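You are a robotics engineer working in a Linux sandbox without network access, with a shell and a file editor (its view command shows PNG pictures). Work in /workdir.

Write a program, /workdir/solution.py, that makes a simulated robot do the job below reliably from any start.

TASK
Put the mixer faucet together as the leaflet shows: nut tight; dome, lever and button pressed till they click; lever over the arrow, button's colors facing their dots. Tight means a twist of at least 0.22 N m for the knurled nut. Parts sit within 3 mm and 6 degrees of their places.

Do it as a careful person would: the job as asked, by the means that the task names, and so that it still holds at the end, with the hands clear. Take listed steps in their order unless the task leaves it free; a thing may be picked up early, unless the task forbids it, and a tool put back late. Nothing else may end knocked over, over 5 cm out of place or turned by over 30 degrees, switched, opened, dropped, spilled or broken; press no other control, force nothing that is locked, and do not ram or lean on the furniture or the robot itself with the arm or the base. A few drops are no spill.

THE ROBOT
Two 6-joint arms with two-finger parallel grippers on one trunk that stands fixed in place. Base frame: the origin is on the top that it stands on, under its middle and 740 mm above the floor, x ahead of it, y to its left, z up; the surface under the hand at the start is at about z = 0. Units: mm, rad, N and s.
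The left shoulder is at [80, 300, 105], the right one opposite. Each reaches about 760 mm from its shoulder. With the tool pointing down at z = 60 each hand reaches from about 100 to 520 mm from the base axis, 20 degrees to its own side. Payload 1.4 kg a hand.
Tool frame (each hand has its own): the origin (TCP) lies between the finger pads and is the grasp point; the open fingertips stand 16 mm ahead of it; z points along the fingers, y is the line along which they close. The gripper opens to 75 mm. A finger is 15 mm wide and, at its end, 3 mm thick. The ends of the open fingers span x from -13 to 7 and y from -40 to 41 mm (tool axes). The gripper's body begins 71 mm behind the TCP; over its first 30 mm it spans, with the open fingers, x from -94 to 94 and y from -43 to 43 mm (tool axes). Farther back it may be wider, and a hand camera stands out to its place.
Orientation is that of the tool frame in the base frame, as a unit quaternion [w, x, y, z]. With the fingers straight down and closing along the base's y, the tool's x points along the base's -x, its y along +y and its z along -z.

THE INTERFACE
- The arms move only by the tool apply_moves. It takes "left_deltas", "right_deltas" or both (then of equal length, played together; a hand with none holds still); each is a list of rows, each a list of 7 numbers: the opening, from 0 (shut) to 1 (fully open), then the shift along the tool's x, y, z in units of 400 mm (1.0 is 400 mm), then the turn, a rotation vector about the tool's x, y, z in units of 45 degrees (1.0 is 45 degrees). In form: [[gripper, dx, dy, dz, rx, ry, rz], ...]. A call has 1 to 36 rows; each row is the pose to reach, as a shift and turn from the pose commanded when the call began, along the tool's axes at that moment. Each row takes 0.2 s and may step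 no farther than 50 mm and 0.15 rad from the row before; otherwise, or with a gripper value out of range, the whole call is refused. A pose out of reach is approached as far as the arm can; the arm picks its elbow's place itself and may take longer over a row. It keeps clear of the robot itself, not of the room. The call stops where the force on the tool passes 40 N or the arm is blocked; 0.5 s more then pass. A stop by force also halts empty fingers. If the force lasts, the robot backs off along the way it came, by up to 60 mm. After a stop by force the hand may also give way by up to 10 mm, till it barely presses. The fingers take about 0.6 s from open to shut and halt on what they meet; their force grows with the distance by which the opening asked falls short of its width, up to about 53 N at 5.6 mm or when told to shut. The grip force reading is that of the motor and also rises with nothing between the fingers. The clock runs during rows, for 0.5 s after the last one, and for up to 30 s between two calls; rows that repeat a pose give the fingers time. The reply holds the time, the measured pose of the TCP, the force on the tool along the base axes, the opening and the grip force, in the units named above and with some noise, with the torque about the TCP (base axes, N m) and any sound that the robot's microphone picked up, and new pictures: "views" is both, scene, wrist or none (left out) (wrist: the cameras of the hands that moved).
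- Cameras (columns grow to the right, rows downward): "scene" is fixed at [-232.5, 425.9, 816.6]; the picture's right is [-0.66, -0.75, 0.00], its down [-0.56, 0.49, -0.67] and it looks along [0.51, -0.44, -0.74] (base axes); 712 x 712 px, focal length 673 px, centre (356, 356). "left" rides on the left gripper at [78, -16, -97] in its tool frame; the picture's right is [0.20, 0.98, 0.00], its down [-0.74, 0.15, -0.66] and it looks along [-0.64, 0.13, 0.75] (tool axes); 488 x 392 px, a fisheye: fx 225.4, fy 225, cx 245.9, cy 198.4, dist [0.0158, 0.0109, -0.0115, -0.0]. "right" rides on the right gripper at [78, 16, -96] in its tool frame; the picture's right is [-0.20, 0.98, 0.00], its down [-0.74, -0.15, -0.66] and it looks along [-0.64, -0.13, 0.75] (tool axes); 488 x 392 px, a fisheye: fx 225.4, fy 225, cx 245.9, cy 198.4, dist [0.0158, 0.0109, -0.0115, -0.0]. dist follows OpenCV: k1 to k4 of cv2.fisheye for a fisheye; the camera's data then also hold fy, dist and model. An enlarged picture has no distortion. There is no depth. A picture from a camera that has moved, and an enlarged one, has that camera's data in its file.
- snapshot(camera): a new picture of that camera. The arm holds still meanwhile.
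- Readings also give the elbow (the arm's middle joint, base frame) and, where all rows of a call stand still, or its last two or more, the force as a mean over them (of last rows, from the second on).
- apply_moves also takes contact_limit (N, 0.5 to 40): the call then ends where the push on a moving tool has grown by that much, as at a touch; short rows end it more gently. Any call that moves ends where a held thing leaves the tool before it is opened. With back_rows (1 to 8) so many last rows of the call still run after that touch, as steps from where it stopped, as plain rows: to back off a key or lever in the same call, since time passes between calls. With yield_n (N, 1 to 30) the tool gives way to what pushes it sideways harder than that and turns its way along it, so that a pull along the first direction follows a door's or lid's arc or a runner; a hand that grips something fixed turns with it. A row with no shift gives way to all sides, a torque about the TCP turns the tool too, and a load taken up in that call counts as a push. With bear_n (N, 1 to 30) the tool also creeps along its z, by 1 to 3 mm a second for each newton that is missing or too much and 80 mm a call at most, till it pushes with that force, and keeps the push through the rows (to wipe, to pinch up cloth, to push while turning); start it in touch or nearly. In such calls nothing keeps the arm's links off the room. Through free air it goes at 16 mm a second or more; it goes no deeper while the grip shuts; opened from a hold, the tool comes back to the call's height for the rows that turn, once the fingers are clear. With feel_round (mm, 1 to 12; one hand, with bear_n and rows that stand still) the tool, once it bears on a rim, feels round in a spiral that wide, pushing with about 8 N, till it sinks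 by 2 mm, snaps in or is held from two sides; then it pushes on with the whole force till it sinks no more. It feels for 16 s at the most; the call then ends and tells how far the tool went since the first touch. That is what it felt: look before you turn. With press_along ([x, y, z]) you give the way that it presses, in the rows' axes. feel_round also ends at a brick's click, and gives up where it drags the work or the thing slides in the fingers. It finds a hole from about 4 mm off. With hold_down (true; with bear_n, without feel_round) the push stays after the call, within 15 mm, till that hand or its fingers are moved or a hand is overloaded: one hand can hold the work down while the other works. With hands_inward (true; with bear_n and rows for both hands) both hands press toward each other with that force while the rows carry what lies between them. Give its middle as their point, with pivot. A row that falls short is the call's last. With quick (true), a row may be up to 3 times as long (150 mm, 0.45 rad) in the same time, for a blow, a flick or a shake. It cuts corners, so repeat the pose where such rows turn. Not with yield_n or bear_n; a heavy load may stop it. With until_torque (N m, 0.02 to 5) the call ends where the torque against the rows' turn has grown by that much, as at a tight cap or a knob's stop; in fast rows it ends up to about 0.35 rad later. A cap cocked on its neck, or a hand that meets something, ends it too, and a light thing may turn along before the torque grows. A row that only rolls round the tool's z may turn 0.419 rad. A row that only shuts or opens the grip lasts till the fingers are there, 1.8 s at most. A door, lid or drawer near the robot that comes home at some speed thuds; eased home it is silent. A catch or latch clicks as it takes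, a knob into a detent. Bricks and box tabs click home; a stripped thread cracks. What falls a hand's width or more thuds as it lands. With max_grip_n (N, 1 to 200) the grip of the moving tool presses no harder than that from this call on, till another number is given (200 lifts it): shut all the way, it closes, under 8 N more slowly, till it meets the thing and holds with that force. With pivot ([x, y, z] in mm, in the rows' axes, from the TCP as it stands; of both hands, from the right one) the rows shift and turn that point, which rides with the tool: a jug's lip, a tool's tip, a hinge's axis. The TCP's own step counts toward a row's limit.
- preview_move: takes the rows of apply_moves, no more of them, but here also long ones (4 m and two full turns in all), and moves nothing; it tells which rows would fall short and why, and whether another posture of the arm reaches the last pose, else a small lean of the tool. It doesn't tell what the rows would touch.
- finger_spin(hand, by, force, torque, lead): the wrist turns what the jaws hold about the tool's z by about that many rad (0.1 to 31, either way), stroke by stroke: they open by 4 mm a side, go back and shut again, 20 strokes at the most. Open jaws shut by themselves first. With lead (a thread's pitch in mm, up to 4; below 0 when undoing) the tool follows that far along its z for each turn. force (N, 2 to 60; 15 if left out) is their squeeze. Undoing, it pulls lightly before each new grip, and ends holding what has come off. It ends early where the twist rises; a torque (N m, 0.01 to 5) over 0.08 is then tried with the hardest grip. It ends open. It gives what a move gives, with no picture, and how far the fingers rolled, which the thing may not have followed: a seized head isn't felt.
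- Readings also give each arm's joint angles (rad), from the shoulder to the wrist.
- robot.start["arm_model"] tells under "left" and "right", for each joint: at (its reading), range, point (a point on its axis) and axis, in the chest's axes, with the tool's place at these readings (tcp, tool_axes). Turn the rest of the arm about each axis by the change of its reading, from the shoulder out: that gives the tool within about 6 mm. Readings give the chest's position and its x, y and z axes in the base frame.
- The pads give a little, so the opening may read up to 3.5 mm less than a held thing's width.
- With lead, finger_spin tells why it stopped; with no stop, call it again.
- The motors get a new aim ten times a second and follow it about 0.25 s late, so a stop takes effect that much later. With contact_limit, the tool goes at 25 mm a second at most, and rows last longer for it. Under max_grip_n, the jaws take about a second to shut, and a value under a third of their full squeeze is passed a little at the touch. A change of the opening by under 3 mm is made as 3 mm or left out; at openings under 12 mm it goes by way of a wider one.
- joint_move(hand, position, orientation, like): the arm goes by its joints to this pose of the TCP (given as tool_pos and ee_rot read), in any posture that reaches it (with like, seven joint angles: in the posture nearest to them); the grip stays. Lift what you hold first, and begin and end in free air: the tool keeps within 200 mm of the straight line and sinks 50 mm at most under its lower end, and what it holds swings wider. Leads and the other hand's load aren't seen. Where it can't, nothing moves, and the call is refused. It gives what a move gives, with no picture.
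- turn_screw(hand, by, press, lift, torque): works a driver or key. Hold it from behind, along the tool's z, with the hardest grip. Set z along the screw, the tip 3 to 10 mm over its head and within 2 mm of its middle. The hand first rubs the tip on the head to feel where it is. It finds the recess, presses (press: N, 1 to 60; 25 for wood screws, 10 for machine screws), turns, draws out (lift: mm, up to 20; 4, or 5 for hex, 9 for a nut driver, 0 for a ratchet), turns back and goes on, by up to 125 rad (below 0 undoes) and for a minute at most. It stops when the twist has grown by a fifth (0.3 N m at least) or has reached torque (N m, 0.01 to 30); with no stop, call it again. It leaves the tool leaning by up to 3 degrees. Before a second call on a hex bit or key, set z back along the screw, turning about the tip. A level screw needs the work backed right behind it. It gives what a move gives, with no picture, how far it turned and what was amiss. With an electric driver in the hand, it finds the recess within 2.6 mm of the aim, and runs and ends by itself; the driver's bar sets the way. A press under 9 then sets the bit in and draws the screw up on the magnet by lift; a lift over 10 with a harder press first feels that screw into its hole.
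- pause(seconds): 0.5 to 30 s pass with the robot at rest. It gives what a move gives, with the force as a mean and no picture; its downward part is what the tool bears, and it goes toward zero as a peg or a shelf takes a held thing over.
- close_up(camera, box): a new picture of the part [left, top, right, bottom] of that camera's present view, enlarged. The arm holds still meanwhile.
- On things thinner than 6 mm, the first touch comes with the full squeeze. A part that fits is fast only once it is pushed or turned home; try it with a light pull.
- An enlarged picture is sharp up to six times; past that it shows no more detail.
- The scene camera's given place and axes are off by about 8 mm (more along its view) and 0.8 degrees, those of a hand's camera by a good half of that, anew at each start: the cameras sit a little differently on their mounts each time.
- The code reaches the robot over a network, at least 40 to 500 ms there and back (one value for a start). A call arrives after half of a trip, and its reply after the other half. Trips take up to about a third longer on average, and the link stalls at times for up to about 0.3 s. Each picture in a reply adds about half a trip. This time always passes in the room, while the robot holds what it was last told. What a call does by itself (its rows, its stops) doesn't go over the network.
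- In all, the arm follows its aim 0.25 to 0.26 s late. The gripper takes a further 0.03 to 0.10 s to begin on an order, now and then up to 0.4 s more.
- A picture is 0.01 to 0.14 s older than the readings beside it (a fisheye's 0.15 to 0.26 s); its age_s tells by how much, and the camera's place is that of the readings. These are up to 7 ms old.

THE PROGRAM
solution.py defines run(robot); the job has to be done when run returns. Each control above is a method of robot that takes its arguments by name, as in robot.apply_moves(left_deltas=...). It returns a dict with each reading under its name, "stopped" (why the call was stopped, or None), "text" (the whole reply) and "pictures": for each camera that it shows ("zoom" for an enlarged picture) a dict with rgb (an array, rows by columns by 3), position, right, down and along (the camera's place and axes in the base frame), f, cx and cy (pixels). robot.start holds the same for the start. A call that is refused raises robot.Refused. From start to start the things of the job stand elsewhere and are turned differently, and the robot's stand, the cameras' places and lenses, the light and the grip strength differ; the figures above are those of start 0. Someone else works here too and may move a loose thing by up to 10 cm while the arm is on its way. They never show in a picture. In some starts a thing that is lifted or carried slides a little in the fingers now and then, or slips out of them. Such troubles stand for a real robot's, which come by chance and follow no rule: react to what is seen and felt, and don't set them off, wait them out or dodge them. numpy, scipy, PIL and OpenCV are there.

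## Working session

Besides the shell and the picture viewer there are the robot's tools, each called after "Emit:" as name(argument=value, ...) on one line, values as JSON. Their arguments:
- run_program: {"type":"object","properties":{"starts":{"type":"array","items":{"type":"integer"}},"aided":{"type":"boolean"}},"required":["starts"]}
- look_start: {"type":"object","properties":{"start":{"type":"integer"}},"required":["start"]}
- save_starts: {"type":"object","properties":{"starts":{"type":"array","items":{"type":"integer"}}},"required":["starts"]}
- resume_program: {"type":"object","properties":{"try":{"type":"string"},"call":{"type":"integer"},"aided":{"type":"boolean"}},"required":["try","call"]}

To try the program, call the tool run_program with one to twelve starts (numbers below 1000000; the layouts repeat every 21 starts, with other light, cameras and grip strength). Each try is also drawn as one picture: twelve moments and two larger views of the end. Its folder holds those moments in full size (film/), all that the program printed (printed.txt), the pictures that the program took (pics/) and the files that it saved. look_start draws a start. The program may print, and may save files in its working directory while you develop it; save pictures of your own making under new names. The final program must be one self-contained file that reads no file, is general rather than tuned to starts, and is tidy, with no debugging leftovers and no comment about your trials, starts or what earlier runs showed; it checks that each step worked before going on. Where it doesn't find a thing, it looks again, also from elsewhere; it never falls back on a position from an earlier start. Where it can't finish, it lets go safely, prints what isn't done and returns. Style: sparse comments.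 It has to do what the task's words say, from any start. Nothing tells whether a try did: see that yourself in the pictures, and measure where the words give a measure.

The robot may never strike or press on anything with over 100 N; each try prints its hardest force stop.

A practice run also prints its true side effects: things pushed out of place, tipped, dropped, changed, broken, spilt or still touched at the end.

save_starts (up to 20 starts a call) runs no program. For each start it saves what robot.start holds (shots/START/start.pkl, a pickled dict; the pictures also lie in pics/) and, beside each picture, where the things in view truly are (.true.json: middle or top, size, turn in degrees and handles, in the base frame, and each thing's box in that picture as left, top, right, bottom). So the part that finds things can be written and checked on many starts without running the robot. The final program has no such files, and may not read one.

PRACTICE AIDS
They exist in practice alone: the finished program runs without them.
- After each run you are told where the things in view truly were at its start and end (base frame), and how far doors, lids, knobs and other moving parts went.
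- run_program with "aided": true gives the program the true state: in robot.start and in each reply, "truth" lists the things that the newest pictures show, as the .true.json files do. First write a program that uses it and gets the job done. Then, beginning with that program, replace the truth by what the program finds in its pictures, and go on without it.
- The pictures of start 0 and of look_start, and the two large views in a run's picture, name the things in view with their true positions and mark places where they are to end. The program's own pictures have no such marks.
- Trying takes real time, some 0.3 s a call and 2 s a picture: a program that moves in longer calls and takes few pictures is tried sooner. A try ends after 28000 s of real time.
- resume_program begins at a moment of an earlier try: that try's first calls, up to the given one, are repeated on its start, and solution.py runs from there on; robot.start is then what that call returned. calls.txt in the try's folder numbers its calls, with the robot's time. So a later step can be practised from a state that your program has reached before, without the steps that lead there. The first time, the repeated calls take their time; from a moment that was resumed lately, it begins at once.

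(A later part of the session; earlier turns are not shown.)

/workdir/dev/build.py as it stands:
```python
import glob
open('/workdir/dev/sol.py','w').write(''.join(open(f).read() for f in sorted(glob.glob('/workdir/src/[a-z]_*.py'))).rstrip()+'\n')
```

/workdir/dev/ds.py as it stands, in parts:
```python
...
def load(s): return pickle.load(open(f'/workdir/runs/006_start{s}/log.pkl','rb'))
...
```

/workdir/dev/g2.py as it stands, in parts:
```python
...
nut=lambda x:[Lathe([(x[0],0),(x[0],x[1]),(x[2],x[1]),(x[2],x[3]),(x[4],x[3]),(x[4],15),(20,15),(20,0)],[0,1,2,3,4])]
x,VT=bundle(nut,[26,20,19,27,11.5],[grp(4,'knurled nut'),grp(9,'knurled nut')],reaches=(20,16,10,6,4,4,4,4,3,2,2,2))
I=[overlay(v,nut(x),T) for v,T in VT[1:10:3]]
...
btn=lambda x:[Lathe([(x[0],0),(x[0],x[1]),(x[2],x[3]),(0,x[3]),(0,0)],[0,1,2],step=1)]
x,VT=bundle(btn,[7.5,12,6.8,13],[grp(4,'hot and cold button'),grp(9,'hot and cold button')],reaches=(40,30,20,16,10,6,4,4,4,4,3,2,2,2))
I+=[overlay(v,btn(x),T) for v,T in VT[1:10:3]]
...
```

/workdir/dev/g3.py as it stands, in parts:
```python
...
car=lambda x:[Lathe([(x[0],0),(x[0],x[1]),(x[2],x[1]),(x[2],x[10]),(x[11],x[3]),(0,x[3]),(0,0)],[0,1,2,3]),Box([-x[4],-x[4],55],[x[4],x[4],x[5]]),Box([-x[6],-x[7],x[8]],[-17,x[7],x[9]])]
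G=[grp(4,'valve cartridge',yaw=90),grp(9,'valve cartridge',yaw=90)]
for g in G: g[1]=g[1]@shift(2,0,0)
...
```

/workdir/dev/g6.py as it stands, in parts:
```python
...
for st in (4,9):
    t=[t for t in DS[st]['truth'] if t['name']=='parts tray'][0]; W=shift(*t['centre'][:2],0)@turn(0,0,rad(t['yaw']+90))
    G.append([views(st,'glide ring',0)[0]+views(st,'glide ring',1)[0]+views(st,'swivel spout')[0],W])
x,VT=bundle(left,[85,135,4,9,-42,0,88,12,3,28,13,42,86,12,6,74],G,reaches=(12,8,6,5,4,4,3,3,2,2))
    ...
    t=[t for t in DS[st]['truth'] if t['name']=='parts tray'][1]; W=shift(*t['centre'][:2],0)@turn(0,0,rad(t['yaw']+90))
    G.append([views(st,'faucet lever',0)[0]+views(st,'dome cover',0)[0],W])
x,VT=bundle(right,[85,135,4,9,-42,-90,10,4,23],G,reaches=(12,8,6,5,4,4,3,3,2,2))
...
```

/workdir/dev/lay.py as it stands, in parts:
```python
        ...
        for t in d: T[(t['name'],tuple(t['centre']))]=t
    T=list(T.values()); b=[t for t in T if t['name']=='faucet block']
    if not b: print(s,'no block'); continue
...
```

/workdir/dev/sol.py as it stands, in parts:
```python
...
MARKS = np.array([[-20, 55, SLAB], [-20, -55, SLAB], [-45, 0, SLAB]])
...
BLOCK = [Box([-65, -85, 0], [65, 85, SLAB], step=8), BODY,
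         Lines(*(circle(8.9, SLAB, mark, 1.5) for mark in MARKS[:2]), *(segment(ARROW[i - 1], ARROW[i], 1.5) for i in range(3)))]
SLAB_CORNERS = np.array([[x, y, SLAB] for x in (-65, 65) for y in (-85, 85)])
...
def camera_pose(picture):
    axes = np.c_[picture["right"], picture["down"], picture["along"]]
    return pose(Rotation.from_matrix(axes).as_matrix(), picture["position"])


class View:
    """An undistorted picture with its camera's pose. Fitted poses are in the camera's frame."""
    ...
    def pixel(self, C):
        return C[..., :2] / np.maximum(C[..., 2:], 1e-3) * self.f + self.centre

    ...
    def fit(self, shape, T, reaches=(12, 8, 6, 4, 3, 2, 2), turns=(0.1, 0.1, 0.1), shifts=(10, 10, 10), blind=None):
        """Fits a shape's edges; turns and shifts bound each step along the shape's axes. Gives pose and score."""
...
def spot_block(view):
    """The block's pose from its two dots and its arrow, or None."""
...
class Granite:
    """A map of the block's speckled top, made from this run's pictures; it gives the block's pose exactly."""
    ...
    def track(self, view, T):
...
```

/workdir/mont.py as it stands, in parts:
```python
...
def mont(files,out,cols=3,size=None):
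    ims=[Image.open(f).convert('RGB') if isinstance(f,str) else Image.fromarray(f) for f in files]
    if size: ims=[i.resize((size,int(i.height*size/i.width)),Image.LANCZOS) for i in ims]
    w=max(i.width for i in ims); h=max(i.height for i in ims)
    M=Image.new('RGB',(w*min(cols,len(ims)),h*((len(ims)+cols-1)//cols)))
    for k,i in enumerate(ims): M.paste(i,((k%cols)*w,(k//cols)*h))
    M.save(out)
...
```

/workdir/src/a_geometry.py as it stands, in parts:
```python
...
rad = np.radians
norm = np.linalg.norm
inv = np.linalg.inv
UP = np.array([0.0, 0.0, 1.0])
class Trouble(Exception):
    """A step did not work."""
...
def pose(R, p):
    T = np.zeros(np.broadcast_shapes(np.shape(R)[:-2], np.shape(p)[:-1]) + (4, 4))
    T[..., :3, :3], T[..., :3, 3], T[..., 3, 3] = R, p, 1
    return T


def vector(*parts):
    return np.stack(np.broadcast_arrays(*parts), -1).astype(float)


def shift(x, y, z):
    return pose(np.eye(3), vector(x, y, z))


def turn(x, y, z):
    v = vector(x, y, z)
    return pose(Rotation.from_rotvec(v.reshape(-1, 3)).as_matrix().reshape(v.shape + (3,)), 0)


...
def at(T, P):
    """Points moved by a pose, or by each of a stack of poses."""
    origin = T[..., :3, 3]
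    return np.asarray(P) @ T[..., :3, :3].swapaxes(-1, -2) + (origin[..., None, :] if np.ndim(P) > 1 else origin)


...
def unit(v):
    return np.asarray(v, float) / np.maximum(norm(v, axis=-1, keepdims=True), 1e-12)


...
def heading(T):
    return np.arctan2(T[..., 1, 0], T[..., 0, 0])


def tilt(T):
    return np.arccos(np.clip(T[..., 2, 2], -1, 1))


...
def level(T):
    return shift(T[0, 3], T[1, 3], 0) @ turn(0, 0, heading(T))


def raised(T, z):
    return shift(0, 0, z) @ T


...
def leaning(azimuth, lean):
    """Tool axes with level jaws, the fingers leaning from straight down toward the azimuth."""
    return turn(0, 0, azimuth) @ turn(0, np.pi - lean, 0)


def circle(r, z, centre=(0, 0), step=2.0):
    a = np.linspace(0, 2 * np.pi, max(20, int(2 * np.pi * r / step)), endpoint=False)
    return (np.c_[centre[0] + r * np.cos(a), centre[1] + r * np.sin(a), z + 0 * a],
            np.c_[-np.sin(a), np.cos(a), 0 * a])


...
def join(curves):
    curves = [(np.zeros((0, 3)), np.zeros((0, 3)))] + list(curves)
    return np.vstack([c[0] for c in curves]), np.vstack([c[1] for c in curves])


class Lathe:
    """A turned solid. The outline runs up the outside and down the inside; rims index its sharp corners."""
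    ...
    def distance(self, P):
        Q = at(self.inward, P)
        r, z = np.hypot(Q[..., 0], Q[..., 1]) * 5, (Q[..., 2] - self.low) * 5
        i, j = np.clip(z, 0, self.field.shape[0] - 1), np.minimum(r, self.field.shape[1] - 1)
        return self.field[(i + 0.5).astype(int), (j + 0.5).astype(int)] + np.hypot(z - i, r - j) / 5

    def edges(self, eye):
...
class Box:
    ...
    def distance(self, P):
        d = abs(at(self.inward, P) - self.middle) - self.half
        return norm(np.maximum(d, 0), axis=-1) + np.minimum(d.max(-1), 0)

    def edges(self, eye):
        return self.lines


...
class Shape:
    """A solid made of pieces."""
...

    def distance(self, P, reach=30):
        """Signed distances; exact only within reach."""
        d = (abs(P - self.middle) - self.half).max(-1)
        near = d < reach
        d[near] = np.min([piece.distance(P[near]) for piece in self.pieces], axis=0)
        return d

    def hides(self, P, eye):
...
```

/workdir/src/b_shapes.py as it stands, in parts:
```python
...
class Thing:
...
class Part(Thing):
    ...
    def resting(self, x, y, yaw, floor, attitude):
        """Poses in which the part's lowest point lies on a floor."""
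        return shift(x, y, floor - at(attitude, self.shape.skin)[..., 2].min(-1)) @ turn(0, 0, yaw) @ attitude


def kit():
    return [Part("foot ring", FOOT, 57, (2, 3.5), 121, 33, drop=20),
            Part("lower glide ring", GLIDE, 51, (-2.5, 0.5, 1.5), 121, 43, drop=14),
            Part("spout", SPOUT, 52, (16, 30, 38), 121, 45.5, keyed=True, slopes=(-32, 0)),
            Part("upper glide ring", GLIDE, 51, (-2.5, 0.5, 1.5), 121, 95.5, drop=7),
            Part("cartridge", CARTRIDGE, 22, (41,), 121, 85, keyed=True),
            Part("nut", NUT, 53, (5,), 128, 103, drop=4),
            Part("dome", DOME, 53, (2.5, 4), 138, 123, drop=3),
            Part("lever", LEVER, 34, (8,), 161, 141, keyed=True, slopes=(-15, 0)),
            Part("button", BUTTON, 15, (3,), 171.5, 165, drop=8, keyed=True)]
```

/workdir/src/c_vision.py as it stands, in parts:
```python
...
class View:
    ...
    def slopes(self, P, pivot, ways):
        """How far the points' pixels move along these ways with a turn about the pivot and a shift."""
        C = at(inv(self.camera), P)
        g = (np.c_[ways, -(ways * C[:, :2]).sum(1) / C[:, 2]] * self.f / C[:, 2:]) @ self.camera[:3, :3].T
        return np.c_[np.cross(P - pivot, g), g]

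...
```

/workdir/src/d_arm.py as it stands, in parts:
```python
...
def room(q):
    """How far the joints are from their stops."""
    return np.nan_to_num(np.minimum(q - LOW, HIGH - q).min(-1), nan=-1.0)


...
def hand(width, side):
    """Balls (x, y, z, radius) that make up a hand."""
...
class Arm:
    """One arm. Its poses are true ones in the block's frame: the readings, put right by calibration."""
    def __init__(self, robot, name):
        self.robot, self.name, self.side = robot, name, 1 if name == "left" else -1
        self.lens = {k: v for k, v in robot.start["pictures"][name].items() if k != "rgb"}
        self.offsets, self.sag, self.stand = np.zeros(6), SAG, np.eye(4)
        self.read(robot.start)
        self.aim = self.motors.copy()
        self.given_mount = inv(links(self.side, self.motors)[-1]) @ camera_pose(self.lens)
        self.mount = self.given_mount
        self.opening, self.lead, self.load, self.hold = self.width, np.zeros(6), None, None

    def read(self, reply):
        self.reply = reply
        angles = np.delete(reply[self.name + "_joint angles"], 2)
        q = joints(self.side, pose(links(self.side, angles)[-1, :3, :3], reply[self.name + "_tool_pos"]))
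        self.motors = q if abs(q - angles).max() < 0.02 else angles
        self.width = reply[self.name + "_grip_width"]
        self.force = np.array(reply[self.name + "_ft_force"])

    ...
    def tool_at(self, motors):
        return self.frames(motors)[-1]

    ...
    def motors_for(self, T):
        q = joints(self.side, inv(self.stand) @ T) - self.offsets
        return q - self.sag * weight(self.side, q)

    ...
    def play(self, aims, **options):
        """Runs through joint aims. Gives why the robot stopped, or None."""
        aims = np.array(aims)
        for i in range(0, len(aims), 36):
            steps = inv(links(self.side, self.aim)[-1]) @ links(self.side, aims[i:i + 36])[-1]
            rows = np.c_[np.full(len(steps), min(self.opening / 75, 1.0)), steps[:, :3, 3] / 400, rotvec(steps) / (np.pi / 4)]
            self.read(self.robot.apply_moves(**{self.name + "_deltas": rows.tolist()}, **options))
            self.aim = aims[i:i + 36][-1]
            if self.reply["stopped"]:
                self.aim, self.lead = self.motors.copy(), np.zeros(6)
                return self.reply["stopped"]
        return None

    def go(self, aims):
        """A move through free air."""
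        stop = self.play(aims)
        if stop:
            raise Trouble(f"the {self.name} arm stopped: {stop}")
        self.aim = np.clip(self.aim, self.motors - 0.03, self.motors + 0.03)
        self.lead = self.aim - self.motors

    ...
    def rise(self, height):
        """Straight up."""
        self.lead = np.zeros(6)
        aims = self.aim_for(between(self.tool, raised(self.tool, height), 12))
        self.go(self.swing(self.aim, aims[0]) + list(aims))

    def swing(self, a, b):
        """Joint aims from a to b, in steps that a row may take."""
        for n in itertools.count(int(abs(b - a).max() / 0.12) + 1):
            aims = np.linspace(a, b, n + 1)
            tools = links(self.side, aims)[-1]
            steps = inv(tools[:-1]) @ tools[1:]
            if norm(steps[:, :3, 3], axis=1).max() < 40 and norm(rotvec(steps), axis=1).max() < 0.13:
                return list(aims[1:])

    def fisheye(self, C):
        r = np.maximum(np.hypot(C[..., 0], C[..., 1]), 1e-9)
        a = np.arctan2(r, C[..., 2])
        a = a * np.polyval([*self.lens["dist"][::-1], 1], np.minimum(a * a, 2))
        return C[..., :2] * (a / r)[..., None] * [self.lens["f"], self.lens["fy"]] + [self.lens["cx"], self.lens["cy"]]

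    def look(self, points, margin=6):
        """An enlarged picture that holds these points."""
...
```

```bash
cd /workdir; cat > src/e_cell.py <<'E'
# ---------------------------------------------------------------- planning

LIFT, MARGIN, SPARE = 70.0, 22.0, 15.0


def grasps(part):
    """Tool poses in the part's frame, and what speaks against each."""
    rank, azimuth, lean = np.reshape(np.meshgrid(range(len(part.grips)), rad(range(0, 360, 10)), rad(range(-34, 80, 7))), (3, -1))
    poses = (shift(0, 0, np.take(part.grips, rank.astype(int))) @ leaning(azimuth, lean)
             @ shift(-np.clip(4 * lean, -1, 1), 0, 4 * np.sin(lean) ** 2 - 16))
    balls = hand(part.width + 4, 0)
    free = (part.shape.distance(at(poses, balls[:, :3]), balls[:, 3] + 5) - balls[:, 3]).min(1) > 0.5
    return poses[free], (0.6 * rank + ((lean - rad(20)) / rad(25)) ** 2)[free]


class Cell:
    """What stands where, and how the arms get round it."""

    def __init__(self, arms):
        self.arms, self.parts, self.trays = arms, kit(), []
        self.block = Thing("block", BLOCK, np.eye(4))
        self.ground = 130.0
        self.dice = np.random.default_rng(0)

    def other(self, arm):
        return self.arms[arm is self.arms[0]]

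    def things(self, skip=None):
        held = [arm.load for arm in self.arms]
        return [self.block] + self.trays + [p for p in self.parts if p.pose is not None and p not in held and p is not skip]

    def floor(self, points):
        inside = [(abs(at(inv(tray.pose), points) - tray.shape.middle) < tray.shape.half)[..., :2].all(-1) for tray in self.trays]
        return FLOOR * np.any(inside + [np.zeros(points.shape[:-1], bool)], axis=0)

    def distances(self, arm, points, radii, skip=None):
        """Least distances of sets of balls to the leaflet's zone, the robot and each thing."""
        other = self.other(arm)
        frames = other.frames(other.motors)
        solids = [(LEAFLET_ZONE, np.eye(4)), (MAST, arm.stand), (PLINTH, shift(*arm.base)), (PLINTH, shift(*other.base)),
                  (UPPER_ARM, frames[1]), (FOREARM, frames[2]), (HAND, frames[-1])]
        solids += [(thing.shape, thing.pose) for thing in self.things(skip)]
        return np.stack([shape.gap(T, points, radii) for shape, T in solids], -1)

    def gaps(self, arm, motors, opening, skip=None):
        """As distances, for the arm and its load; then to its own upper arm and to the table."""
        frames, balls = arm.frames(motors), hand(opening, arm.side)
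        if arm.load:
            balls = np.r_[balls, np.pad(at(arm.hold, arm.load.shape.skin), ((0, 0), (0, 1)))]
        points, radii = at(frames[-1], balls[:, :3]), balls[:, 3]
        links_ = np.concatenate([at(frames[2], np.linspace([0, 0, 30], [245, 0, 60], 5)), frames[4][..., None, :3, 3]], -2)
        rest = self.distances(arm, np.concatenate([points, links_], -2), np.r_[radii, [42] * 6], skip)
        height = points[..., 2] - radii - self.ground + np.interp(balls[:, 2], [-30, 16], [0, 12])
        return np.concatenate([rest, vector(UPPER_ARM.gap(frames[1], points, radii), height.min(-1))], -1)

    def effort(self, arm, part, poses, grips, rises):
        """What speaks against each grasp on the part in each pose, with the hand coming from above; inf if it cannot."""
        tools = poses[:, None] @ grips
        floor = np.minimum(at(poses, part.shape.skin)[..., 2].min(-1), FLOOR + 1)
        tips = at(tools, np.array(list(itertools.product((-6, 6), (-part.width / 2, part.width / 2), [16]))))
        motors = arm.motors_for(raised(tools[:, :, None], rises))
        slack = room(motors).min(-1)
        ok = (slack > 0.06) & (tips[..., 2].min(-1) > floor[:, None] - 1)
        cost = np.full(ok.shape, np.inf)
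        if ok.any():
            balls = hand(part.width + SPARE, arm.side)
            own = part.shape.gap(poses[ok.nonzero()[0], None], at(arm.tool_at(motors[ok]), balls[:, :3]), balls[:, 3])
            gaps = np.c_[self.gaps(arm, motors[ok], part.width + SPARE, part).min(1), own.min(1)]
            risk = 3 * np.exp(-np.maximum(gaps[:, 1:], 0) / 3).sum(1) + np.maximum(10 - gaps[:, 0], 0) / 12
            cost[ok] = np.where(gaps[:, 1:].min(1) > 0.5, risk + 1.5 * np.exp((0.06 - slack[ok]) / 0.1), np.inf)
        return cost

    def free_spots(self, part):
        """Poses in which the part could be set down."""
        grid = np.stack(np.meshgrid(np.arange(-170, 70, 15), np.arange(-420, 421, 15), [0]), -1).reshape(-1, 3)
        grid = grid[self.distances(self.arms[0], grid[:, None] + 9 * UP, np.array([40]), part).min(-1) > 5]
        wishes = np.array([part.pose[:3, 3], [-125, 0, 0], [-40, 140, 0], [-40, -140, 0]])
        spots = grid[np.unique(norm(grid[:, None] - wishes, axis=-1).argmin(0))]
        yaws = rad(range(0, 360, 20 if part.keyed else 360))
        poses = part.resting(*spots.T[:2, :, None], yaws, self.floor(spots)[:, None], turn(0, rad(part.slopes[0]), 0)).reshape(-1, 4, 4)
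        return poses[self.distances(self.arms[0], at(poses, part.shape.skin), np.zeros(1), part).min(-1) > 12]

    def plan(self, part, targets, penalties, above):
        """Gives the arm and grasp that move the part, and its next pose: one of the targets, or a stop on the way."""
        grips, dislike = grasps(part)
        rises, heights = np.array([0, 12, 35, LIFT]), np.array([0, 15, above / 2, above])
        plans, picks, places = [], [], []
        for arm in self.arms:
            pick = self.effort(arm, part, part.pose[None], grips, rises)[0] + dislike
            if not part.keyed:
                pick = self.best_of_a_kind(grips, pick)
            usable = np.isfinite(pick).nonzero()[0]
            total = self.effort(arm, part, targets, grips[usable], heights) + penalties[:, None] + pick[usable]
            picks.append(pick)
            if total.size:
                k, g = np.unravel_index(total.argmin(), total.shape)
                plans.append((total[k, g], arm, grips[usable[g]], targets[k]))
        if min([p[0] for p in plans] + [np.inf]) > 7:
            stops = self.free_spots(part)
            for arm in self.arms:
                some = np.flatnonzero((dislike < 1.2) & (part.keyed or abs(grips[:, 1, 1] - 1) < 1e-6))
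                place = (self.effort(arm, part, targets, grips[some], heights) + penalties[:, None]).min(0) + dislike[some]
                best = np.argsort(place)[:16]
                places.append((self.effort(arm, part, stops, grips[some[best]], rises) + place[best]).min(1))
            for arm, pick in zip(self.arms, picks):
                best = np.argsort(pick)[:24]
                total = self.effort(arm, part, stops, grips[best], rises) + pick[best] + np.minimum(*places)[:, None]
                k, g = np.unravel_index(total.argmin(), total.shape)
                plans.append((total[k, g] + 1, arm, grips[best[g]], stops[k]))
        cost, *plan = min(plans, key=lambda p: p[0])
        if not np.isfinite(cost):
            raise Trouble(f"no hand can get hold of the {part.name}")
        self.cost = cost
        return plan

    @staticmethod
    def best_of_a_kind(grips, cost):
        """Of grasps that differ only by a turn about the part's axis, keeps the cheapest."""
        order = np.argsort(cost)
        kept = np.full(len(cost), np.inf)
        first = order[np.unique(grips[order, 2].round(3), axis=0, return_index=True)[1]]
        kept[first] = cost[first]
        return kept

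    def viewpoint(self, arm, point, distance, elevation, radius, skip=None):
        """What speaks against the best place for looking at a point, and its joint angles."""
        azimuth, lean, roll, up, across, far = self.dice.uniform([-2.6, -0.6, -0.5, 0.42, -0.3, 0.95], [2.6, 1.2, 0.5, 0.62, 0.3, 1.4], (2500, 6)).T
        cameras = leaning(arm.azimuth(point) + azimuth, lean) @ turn(roll, 0, 0) @ arm.mount
        ways = (cameras[:, :3, :3] @ unit(vector(across, -up, 1))[..., None])[..., 0]
        cameras[:, :3, 3] = point - ways * (distance * far)[:, None]
        motors = arm.motors_for(cameras @ inv(arm.mount))
        cost = 4 * abs(np.arcsin(-ways[:, 2]) - elevation) + 4 * (far - 1) + 0.25 * norm(motors - arm.motors, axis=1) + abs(across)
        best = np.argsort(np.where(room(motors) > 0.1, cost, np.inf))[:250]
        best = best[room(motors[best]) > 0.1]
        if not len(best):
            return np.inf, None
        along = np.linspace(0.1, 0.8, 15)
        rays = cameras[best, None, :3, 3] + ways[best, None] * (distance * far[best, None] * along)[..., None]
        sight = np.minimum(self.distances(arm, rays, radius * along, skip)[:, 1:].min(1),
                           UPPER_ARM.gap(arm.frames(motors[best])[1], rays, radius * along))
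        cost = cost[best] + np.maximum(-sight, 0) / radius * 4 + np.where(self.gaps(arm, motors[best], arm.opening).min(1) > MARGIN, 0, np.inf)
        return cost.min(), motors[best[cost.argmin()]]

    def route(self, arm, goal):
        """Joint angles to pass on the way to the goal."""
        opening = max(arm.opening, arm.width)
        ends = np.array([arm.motors, goal])
        end_gaps, end_points = self.gaps(arm, ends, opening), arm.tool_at(ends)[:, :3, 3]

        def clear(a, b):
            motors = np.linspace(a, b, int(norm((b - a) * [40, 40, 30, 20, 20, 10])) + 3)
            away = norm(arm.tool_at(motors)[:, None, :3, 3] - end_points, axis=-1)
            need = np.minimum((end_gaps - 3 + 0.1 * away[..., None]).min(1), MARGIN)
            return (self.gaps(arm, motors, opening) >= need).all()

        if clear(*ends):
            return [goal]
        share, spread = self.dice.uniform(-0.15, 1.15, (2, 900, 1)).clip(0, 1)
        vias = ends[0] + share * (goal - ends[0]) + spread * (self.dice.normal(size=(900, 6)) * 0.4 + [0, -0.4, -0.1, 0, 0, 0])
        vias = vias[room(vias) > 0.1]
        vias = vias[self.gaps(arm, vias, opening).min(1) > MARGIN + 5]
        vias = vias[np.argsort(norm((vias[:, None] - ends) * [2, 2, 2, 1, 1, 0.5], axis=-1).sum(1))][:150]
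        early, late = [], []
        for via in vias:
            leaves, arrives = clear(ends[0], via), clear(via, goal)
            if leaves and arrives:
                return [via, goal]
            early += [via] * int(leaves)
            late += [via] * int(arrives)
        for a, b in itertools.product(early[:12], late[:12]):
            if clear(a, b):
                return [a, b, goal]
        raise Trouble(f"the {arm.name} arm finds no way")


E
python3 - <<'E'
s=open('/workdir/src/a_geometry.py').read()
s=s.replace('''    def distance(self, P, reach=30):
        """Signed distances; exact only within reach."""
        d = (abs(P - self.middle) - self.half).max(-1)
        near = d < reach
        d[near] = np.min([piece.distance(P[near]) for piece in self.pieces], axis=0)
        return d
''','''    def distance(self, P, reach):
        """Signed distances; exact only within reach."""
        x, y, z = np.moveaxis(abs(P - self.middle) - self.half, -1, 0)
        d = np.maximum(np.maximum(x, y), z)
        near = d < reach
        if near.any():
            P = P[near]
            d[near] = np.min([piece.distance(P) for piece in self.pieces], axis=0)
        return d

    def gap(self, T, points, radii):
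        """The least distance from each set of balls to the shape in pose T, up to 30 mm."""
        inward, radii = inv(T), np.broadcast_to(radii, points.shape[-2])
        probes = points[..., ::6, :]
        near = ((abs(at(inward, probes) - self.middle) - self.half).max(-1) < 130).any(-1)
        gaps = np.full(near.shape, 30.0)
        if near.any():
            inward = np.broadcast_to(inward, near.shape + (4, 4))[near]
            gaps[near] = (self.distance(at(inward, points[near]), radii + 30) - radii).min(-1).clip(None, 30)
        return gaps
''')
open('/workdir/src/a_geometry.py','w').write(s)
s=open('/workdir/src/d_arm.py').read()
s=s.replace('''        for n in itertools.count(int(abs(b - a).max() / 0.12) + 1):
            aims = np.linspace(a, b, n + 1)
''','''        for n in itertools.count(int(abs(b - a).max() / 0.1) + 1):
            aims = a + np.outer(0.5 - 0.5 * np.cos(np.linspace(0, np.pi, n + 1)), b - a)
''')
open('/workdir/src/d_arm.py','w').write(s)
E
cat > src/f_job.py <<'E'
# ---------------------------------------------------------------- the job

class Job:
    def __init__(self, robot):
        self.robot = robot
        self.arms = [Arm(robot, "left"), Arm(robot, "right")]
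        self.cell = Cell(self.arms)
        self.parts = self.cell.parts
        self.granite, self.done = None, []

    # ---- getting about

    def travel(self, arm, goal):
        """Moves an arm to joint angles, with the other one out of the way."""
        other = self.cell.other(arm)
        if not other.load and abs(other.motors - self.parking(other)).max() > 0.1:
            self.move(other, self.parking(other))
        self.move(arm, goal)

    def move(self, arm, goal):
        aims = [arm.aim]
        for stop in self.cell.route(arm, goal):
            aims += arm.swing(aims[-1], stop) + [stop]
        arm.go(aims[1:] + [goal])

    @staticmethod
    def parking(arm):
        return arm.motors_for(arm.stand @ shift(250, 440 * arm.side, 240) @ leaning(0.6 * arm.side, rad(25)))

    def look_at(self, point, radius, distance, elevation, arms=None, skip=None):
        options = [(*self.cell.viewpoint(arm, point, distance, elevation, radius, skip), arm) for arm in arms or self.arms]
        cost, motors, arm = min(options, key=lambda option: option[0])
        if not np.isfinite(cost):
            raise Trouble("no camera gets a view")
        self.travel(arm, motors)
        return arm.look(point + radius * np.r_[np.eye(3), -np.eye(3)])

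    # ---- finding things

    def calibrate(self):
        picture = self.robot.start["pictures"]["scene"]
        block = level(spot_block(View(picture, camera_pose(picture))))
        for arm in self.arms:
            arm.stand = inv(block)
            arm.rise(60)
        shots = []
        for arm in self.arms:
            for motors in self.postures(arm):
                self.travel(arm, motors)
                view = arm.look(SLAB_CORNERS, 20)
                T = spot_block(view)
                if T is not None:
                    shots.append((arm, view, fit([view], BLOCK, T, [0.3] * 3 + [40] * 3, (6, 4, 3, 2, 1.5, 1, 1))[0]))
        self.granite = Granite([view for _, view, _ in shots], [T for *_, T in shots])
        shots = [(arm, view, self.granite.track(view, T)) for arm, view, T in shots]
        for arm in self.arms:
            own = [(view, T) for owner, view, T in shots if owner is arm and T is not None]
            if len(own) < 6:
                raise Trouble(f"the {arm.name} camera does not see the block well enough")
            print(f"{arm.name} arm calibrated to {arm.calibrate(*zip(*own)):.1f} mm")

    def postures(self, arm):
        """Unlike postures in which the camera sees the block."""
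        x, y, z, azimuth, lean, roll = self.cell.dice.uniform([-170, -80, 170, -1.9, -0.6, -0.5], [30, 240, 280, 1.9, 0.8, 0.5], (8000, 6)).T
        tools = shift(x, arm.side * y, z) @ leaning(arm.azimuth([0, 0]) + azimuth, lean) @ turn(roll, 0, 0)
        motors, eyes = arm.motors_for(tools), at(tools, arm.mount[:3, 3])
        uv = arm.fisheye(at(inv(tools @ arm.mount), MARKS))
        motors = motors[(room(motors) > 0.08) & ((uv > [90, 35]) & (uv < [400, 150])).all((1, 2))
                        & (eyes[:, 2] > 0.6 * norm(eyes, axis=1)) & (eyes[:, 0] < -20)]
        gaps = self.cell.gaps(arm, motors, arm.opening)
        motors = motors[np.delete(gaps, [4, 5, 6], 1).min(1) > MARGIN]
        chosen = [motors[norm(motors - motors.mean(0), axis=1).argmin()]]
        while len(chosen) < 11:
            chosen.append(motors[norm((motors[:, None] - chosen) * [2, 2, 2, 2, 1.5, 1], axis=-1).min(1).argmax()])
        return chosen[:1] + sorted(chosen[1:], key=lambda q: q[5])


E
cat > dev/harness.py <<'E'
"""dev only: checkpoints, truth, pictures"""
import pickle, glob, os, time, sys, io
import sol
from sol import *
np.set_printoptions(precision=2,suppress=True,linewidth=190)
ST=int(os.getcwd().split('start')[-1].split('_')[0]) if 'start' in os.getcwd() else -1
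class Proxy:
    def __init__(s,robot): s.r=robot; s.start=robot.start; s.Refused=robot.Refused; s.n=0; s.t=robot.start['time_s']; s.t0=time.time(); s.truth=robot.start.get('truth'); s.pics=0; s.wait=0
    def __getattr__(s,k):
        f=getattr(s.r,k)
        def g(**kw):
            t=time.time(); r=f(**kw); s.wait+=time.time()-t; s.n+=1; s.t=r.get('time_s',s.t); s.last=r
            if r.get('pictures'): s.pics+=1
            if r.get('truth'): s.truth=r['truth']
            if k=='apply_moves':
                ex=[l for l in r['text'].split('\n') if not l.startswith(('time_s','left_','right_','chest'))]
                if ex: print('   [%d]'%s.n,' | '.join(ex)[:300])
            return r
        return g
class P(pickle.Pickler):
    def persistent_id(s,o):
        if isinstance(o,Proxy): return 'robot'
        if isinstance(o,Shape):
            for k,v in vars(sol).items():
                if v is o: return k
            for i,v in enumerate(TRAYS):
                if v is o: return 'TRAYS%d'%i
def unp(path,robot):
    class U(pickle.Unpickler):
        def persistent_load(s,k): return robot if k=='robot' else TRAYS[int(k[5:])] if k.startswith('TRAYS') else getattr(sol,k)
    return U(open(path,'rb')).load()
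def save(job,label=''):
    r=job.robot; print(f'== CKPT call {r.n} t={r.t} real={time.time()-r.t0:.0f} wait={r.wait:.0f} pics={r.pics} {label}')
    P(open(f'ck_{r.t:.1f}.pkl','wb')).dump((r.n,job))
def restore(robot):
    if robot.t==0: return None
    f=sorted(glob.glob(f'/workdir/runs/*_start{ST}/ck_{robot.t:.1f}.pkl'))[-1]; robot.n,job=unp(f,robot); print('restored',f)
    for p,q in zip(job.parts,kit()):
        for k,v in vars(q).items():
            if k!='pose' and (k not in STATE or not hasattr(p,k)): setattr(p,k,v)
    return job
STATE=()
NAMES={'foot ring':'foot ring','lower glide ring':'glide ring','upper glide ring':'glide ring','spout':'swivel spout','cartridge':'valve cartridge','nut':'knurled nut','dome':'dome cover','lever':'faucet lever','button':'hot and cold button'}
def all_truth(st):
    import json
    T={}
    for s in range(st%21,42,21):
        for f in glob.glob(f'/workdir/shots/{s}/pics/*.true.json'):
            for t in json.load(open(f))['things']: T[(t['name'],tuple(t['centre']))]=t
        if T: break
    return list(T.values())
def seed(cell,truth):
    b=np.array([t for t in truth if t['name']=='faucet block'][0]['centre'])*[1,1,0]; used=[]
    for p in cell.parts:
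        c=[t for t in truth if t['name']==NAMES[p.name] and t not in used]
        if not c: print('no truth',p.name); continue
        t=c[0]; used.append(t); R=turn(0,0,rad(t['yaw']+90))@turn(0,-rad(t['tilt']),0)
        p.pose=shift(*(t['centre']-b))@R@shift(*-p.shape.middle)
    cell.trays=[Thing('tray',TRAYS[int(t['size'][2]<50)],shift(*(t['centre']-b)[:2],0)@turn(0,0,rad(t['yaw']+90))) for t in truth if t['name']=='parts tray' and t['size'][0]>200]
    cell.ground=FLOOR
def pp(T): return f"{T[:3,3]} yaw {np.degrees(heading(T)):.1f} tilt {np.degrees(tilt(T)):.1f}"
def draw(v,items,z=2):
    im=cv2.resize(v.rgb,None,fx=z,fy=z,interpolation=cv2.INTER_CUBIC)
    for shape,T in items:
        for u in v.pixel(at(T,shape.edges(at(inv(T),v.eye))[0])):
            if abs(u).max()<3000: cv2.circle(im,tuple(np.round((u+.5)*z-.5).astype(int).tolist()),2,(0,255,0),-1)
    return im
def pack(v): return dict(rgb=v.rgb,f=v.f,cx=v.centre[0]+.5,cy=v.centre[1]+.5,camera=v.camera,free=v.free>0)
def unpack(d):
    v=View(d,d['camera']); v.free=d['free'].astype(np.float32); return v
class Fake:
    def __init__(s,st): s.start=pickle.load(open(f'/workdir/shots/{st}/start.pkl','rb'))
def offline(st):
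    job=Job(Fake(st)); T=all_truth(st); seed(job.cell,T); b=[t for t in T if t['name']=='faucet block'][0]['centre']
    for a in job.arms: a.stand=shift(-b[0],-b[1],0); a.motors=a.aim=job.parking(a)
    return job
E
cat > dev/p1.py <<'E'
from harness import *
for st in map(int,sys.argv[1:]):
    job=offline(st); c=job.cell; top=121; print('start',st)
    for p in job.parts:
        if p.pose is None: continue
        yaws=rad(np.arange(-90,91,15) if p.name=='spout' else [0] if p.keyed else np.arange(0,360,15))
        tg=shift(0,0,p.seat+p.drop)@turn(0,0,yaws); pen=(abs(yaws)>.01)*(1+abs(yaws)/2)*p.keyed
        o=''
        for k in range(3):
            t=time.time()
            try: arm,g,T=c.plan(p,tg,pen,top+15-p.seat-p.drop)
            except Trouble as e: o+=str(e); break
            lean=np.degrees(np.arcsin(-g[2,0])); az=lambda M:np.degrees(np.arctan2(-M[0,1],M[1,1]))
            o+=f" | {arm.name[0]} cost {c.cost:.1f} lean {lean:.0f} h {at(g,[0,0,16])[2]:.0f} az {az(p.pose@g):.0f}->{az(T@g):.0f} at {T[:3,3].round()} yaw {np.degrees(heading(T)):.0f} ({time.time()-t:.1f}s)"
            p.pose=T
            if T[2,3]>30: break
        print(f'  {p.name:17}',o); p.pose=shift(0,0,p.seat); top=max(top,p.seat+2*p.shape.half[2]) if p.name!='spout' else top
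E
cd dev; python3 build.py; python3 p1.py 0 4 2
```

```text
start 0
  foot ring          | l cost 1.1 lean 22 h 2 az 52->-45 at [ 0.  0. 53.] yaw -105 (0.8s)
  lower glide ring   | l cost 1.3 lean 29 h -3 az -34->-45 at [ 0.  0. 57.] yaw -15 (1.6s)
  spout              | l cost 2.3 lean 36 h 15 az -74->20 at [ 0.  0. 46.] yaw 0 (1.6s)
  upper glide ring   | l cost 1.1 lean 22 h -3 az 26->-45 at [  0.   0. 102.] yaw -75 (1.7s)
  cartridge          | r cost 4.0 lean 15 h 41 az 64->40 at [ 0.  0. 85.] yaw 0 (0.2s)
  nut                | r cost 0.8 lean 22 h 5 az -2->45 at [  0.   0. 107.] yaw 45 (0.4s)
  dome               | r cost 1.1 lean 22 h 2 az -42->50 at [  0.   0. 126.] yaw 90 (0.4s)
  lever              | r cost 3.3 lean 15 h 8 az -10->150 at [ -95. -120.    4.] yaw -40 (1.4s) | r cost 1.2 lean 22 h 8 az -11->30 at [  0.   0. 141.] yaw 0 (0.3s)
  button             | r cost 2.4 lean 22 h 3 az 67->40 at [  0.   0. 173.] yaw 0 (0.2s)
start 4
  foot ring          | l cost 1.2 lean 15 h 2 az 87->-40 at [ 0.  0. 53.] yaw 60 (0.5s)
  lower glide ring   | l cost 1.2 lean 29 h -3 az 28->-45 at [ 0.  0. 57.] yaw -75 (1.5s)
  spout              | l cost 1.2 lean 29 h 16 az -72->20 at [ 0.  0. 46.] yaw 0 (1.7s)
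  upper glide ring   | l cost 1.0 lean 22 h -3 az -2->-45 at [  0.   0. 102.] yaw -45 (1.7s)
  cartridge          | l cost 4.1 lean 22 h 41 az -66->-10 at [ 0.  0. 85.] yaw 0 (0.3s)
  nut                | r cost 0.9 lean 29 h 5 az 3->45 at [  0.   0. 107.] yaw 45 (0.4s)
  dome               | r cost 1.2 lean 29 h 2 az -37->50 at [  0.   0. 126.] yaw 90 (0.4s)
  lever              | l cost 1.3 lean 22 h 8 az -35->-0 at [  0.   0. 141.] yaw 0 (0.3s)
  button             | r cost 4.4 lean 8 h 3 az 128->-20 at [ -20. -210.    4.] yaw 0 (3.0s) | l cost 2.3 lean 22 h 3 az -40->-40 at [  0.   0. 173.] yaw 0 (0.3s)
start 2
  foot ring          | r cost 1.3 lean 22 h 2 az 42->25 at [ 0.  0. 53.] yaw -15 (1.1s)
  lower glide ring   | l cost 1.3 lean 29 h -3 az 32->-60 at [ 0.  0. 57.] yaw -90 (1.8s)
  spout              | r cost 3.1 lean 29 h 38 az -8->-20 at [ 0.  0. 46.] yaw 0 (1.2s)
  upper glide ring  no hand can get hold of the upper glide ring
  cartridge          | r cost 3.6 lean 15 h 41 az -77->50 at [ 0.  0. 85.] yaw 0 (0.3s)
  nut                | r cost 0.7 lean 22 h 5 az -2->30 at [  0.   0. 107.] yaw 30 (0.4s)
  dome               | r cost 1.1 lean 22 h 2 az -42->35 at [  0.   0. 126.] yaw 75 (0.4s)
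  lever              | r cost 1.4 lean 22 h 8 az 57->-10 at [  0.   0. 141.] yaw 0 (0.2s)
  button             | r cost 2.6 lean 22 h 3 az -139->50 at [  0.   0. 173.] yaw 0 (0.2s)
```

```bash
cd /workdir/dev; cat > h2.py <<'E'
from harness import *
sys.path.insert(0,'/workdir'); from mont import mont
I=[]
for st in (0,2,12,10,15,4):
    job=Job(Fake(st)); p=job.robot.start['pictures']['scene']; v=View(p,camera_pose(p))
    sh=Shape(Lathe([(50,0),(50,135),(0,135),(0,0)],[0,1],step=8)); up=Shape(Box([-42,-45,-40],[42,45,300],step=8))
    im=draw(v,[(sh,shift(*a.base)) for a in job.arms]+[(up,a.frames(a.motors)[1]) for a in job.arms],3)
    u=(v.pixel(np.array([60,300 if st not in(15,4) else -300,70.]))*3).astype(int); u=np.clip(u,320,712*3-320); I.append(im[u[1]-320:u[1]+320,u[0]-320:u[0]+320].copy())
mont(I,'../pics/m.png',3,600)
print([t for t in all_truth(2) if t['name']=='glide ring'])
E
python3 h2.py
```

```text
[{'name': 'glide ring', 'centre': [288.0, 253.0, 15.0], 'size': [50.0, 50.0, 4.0], 'yaw': -88.0, 'tilt': 0, 'foot_top_z': [13.0, 17.0], 'box': [188, -31, 262, 31]}, {'name': 'glide ring', 'centre': [157.0, 306.0, 2.0], 'size': [50.0, 50.0, 4.0], 'yaw': -25.0, 'tilt': 0, 'foot_top_z': [0.0, 4.0]}]
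```

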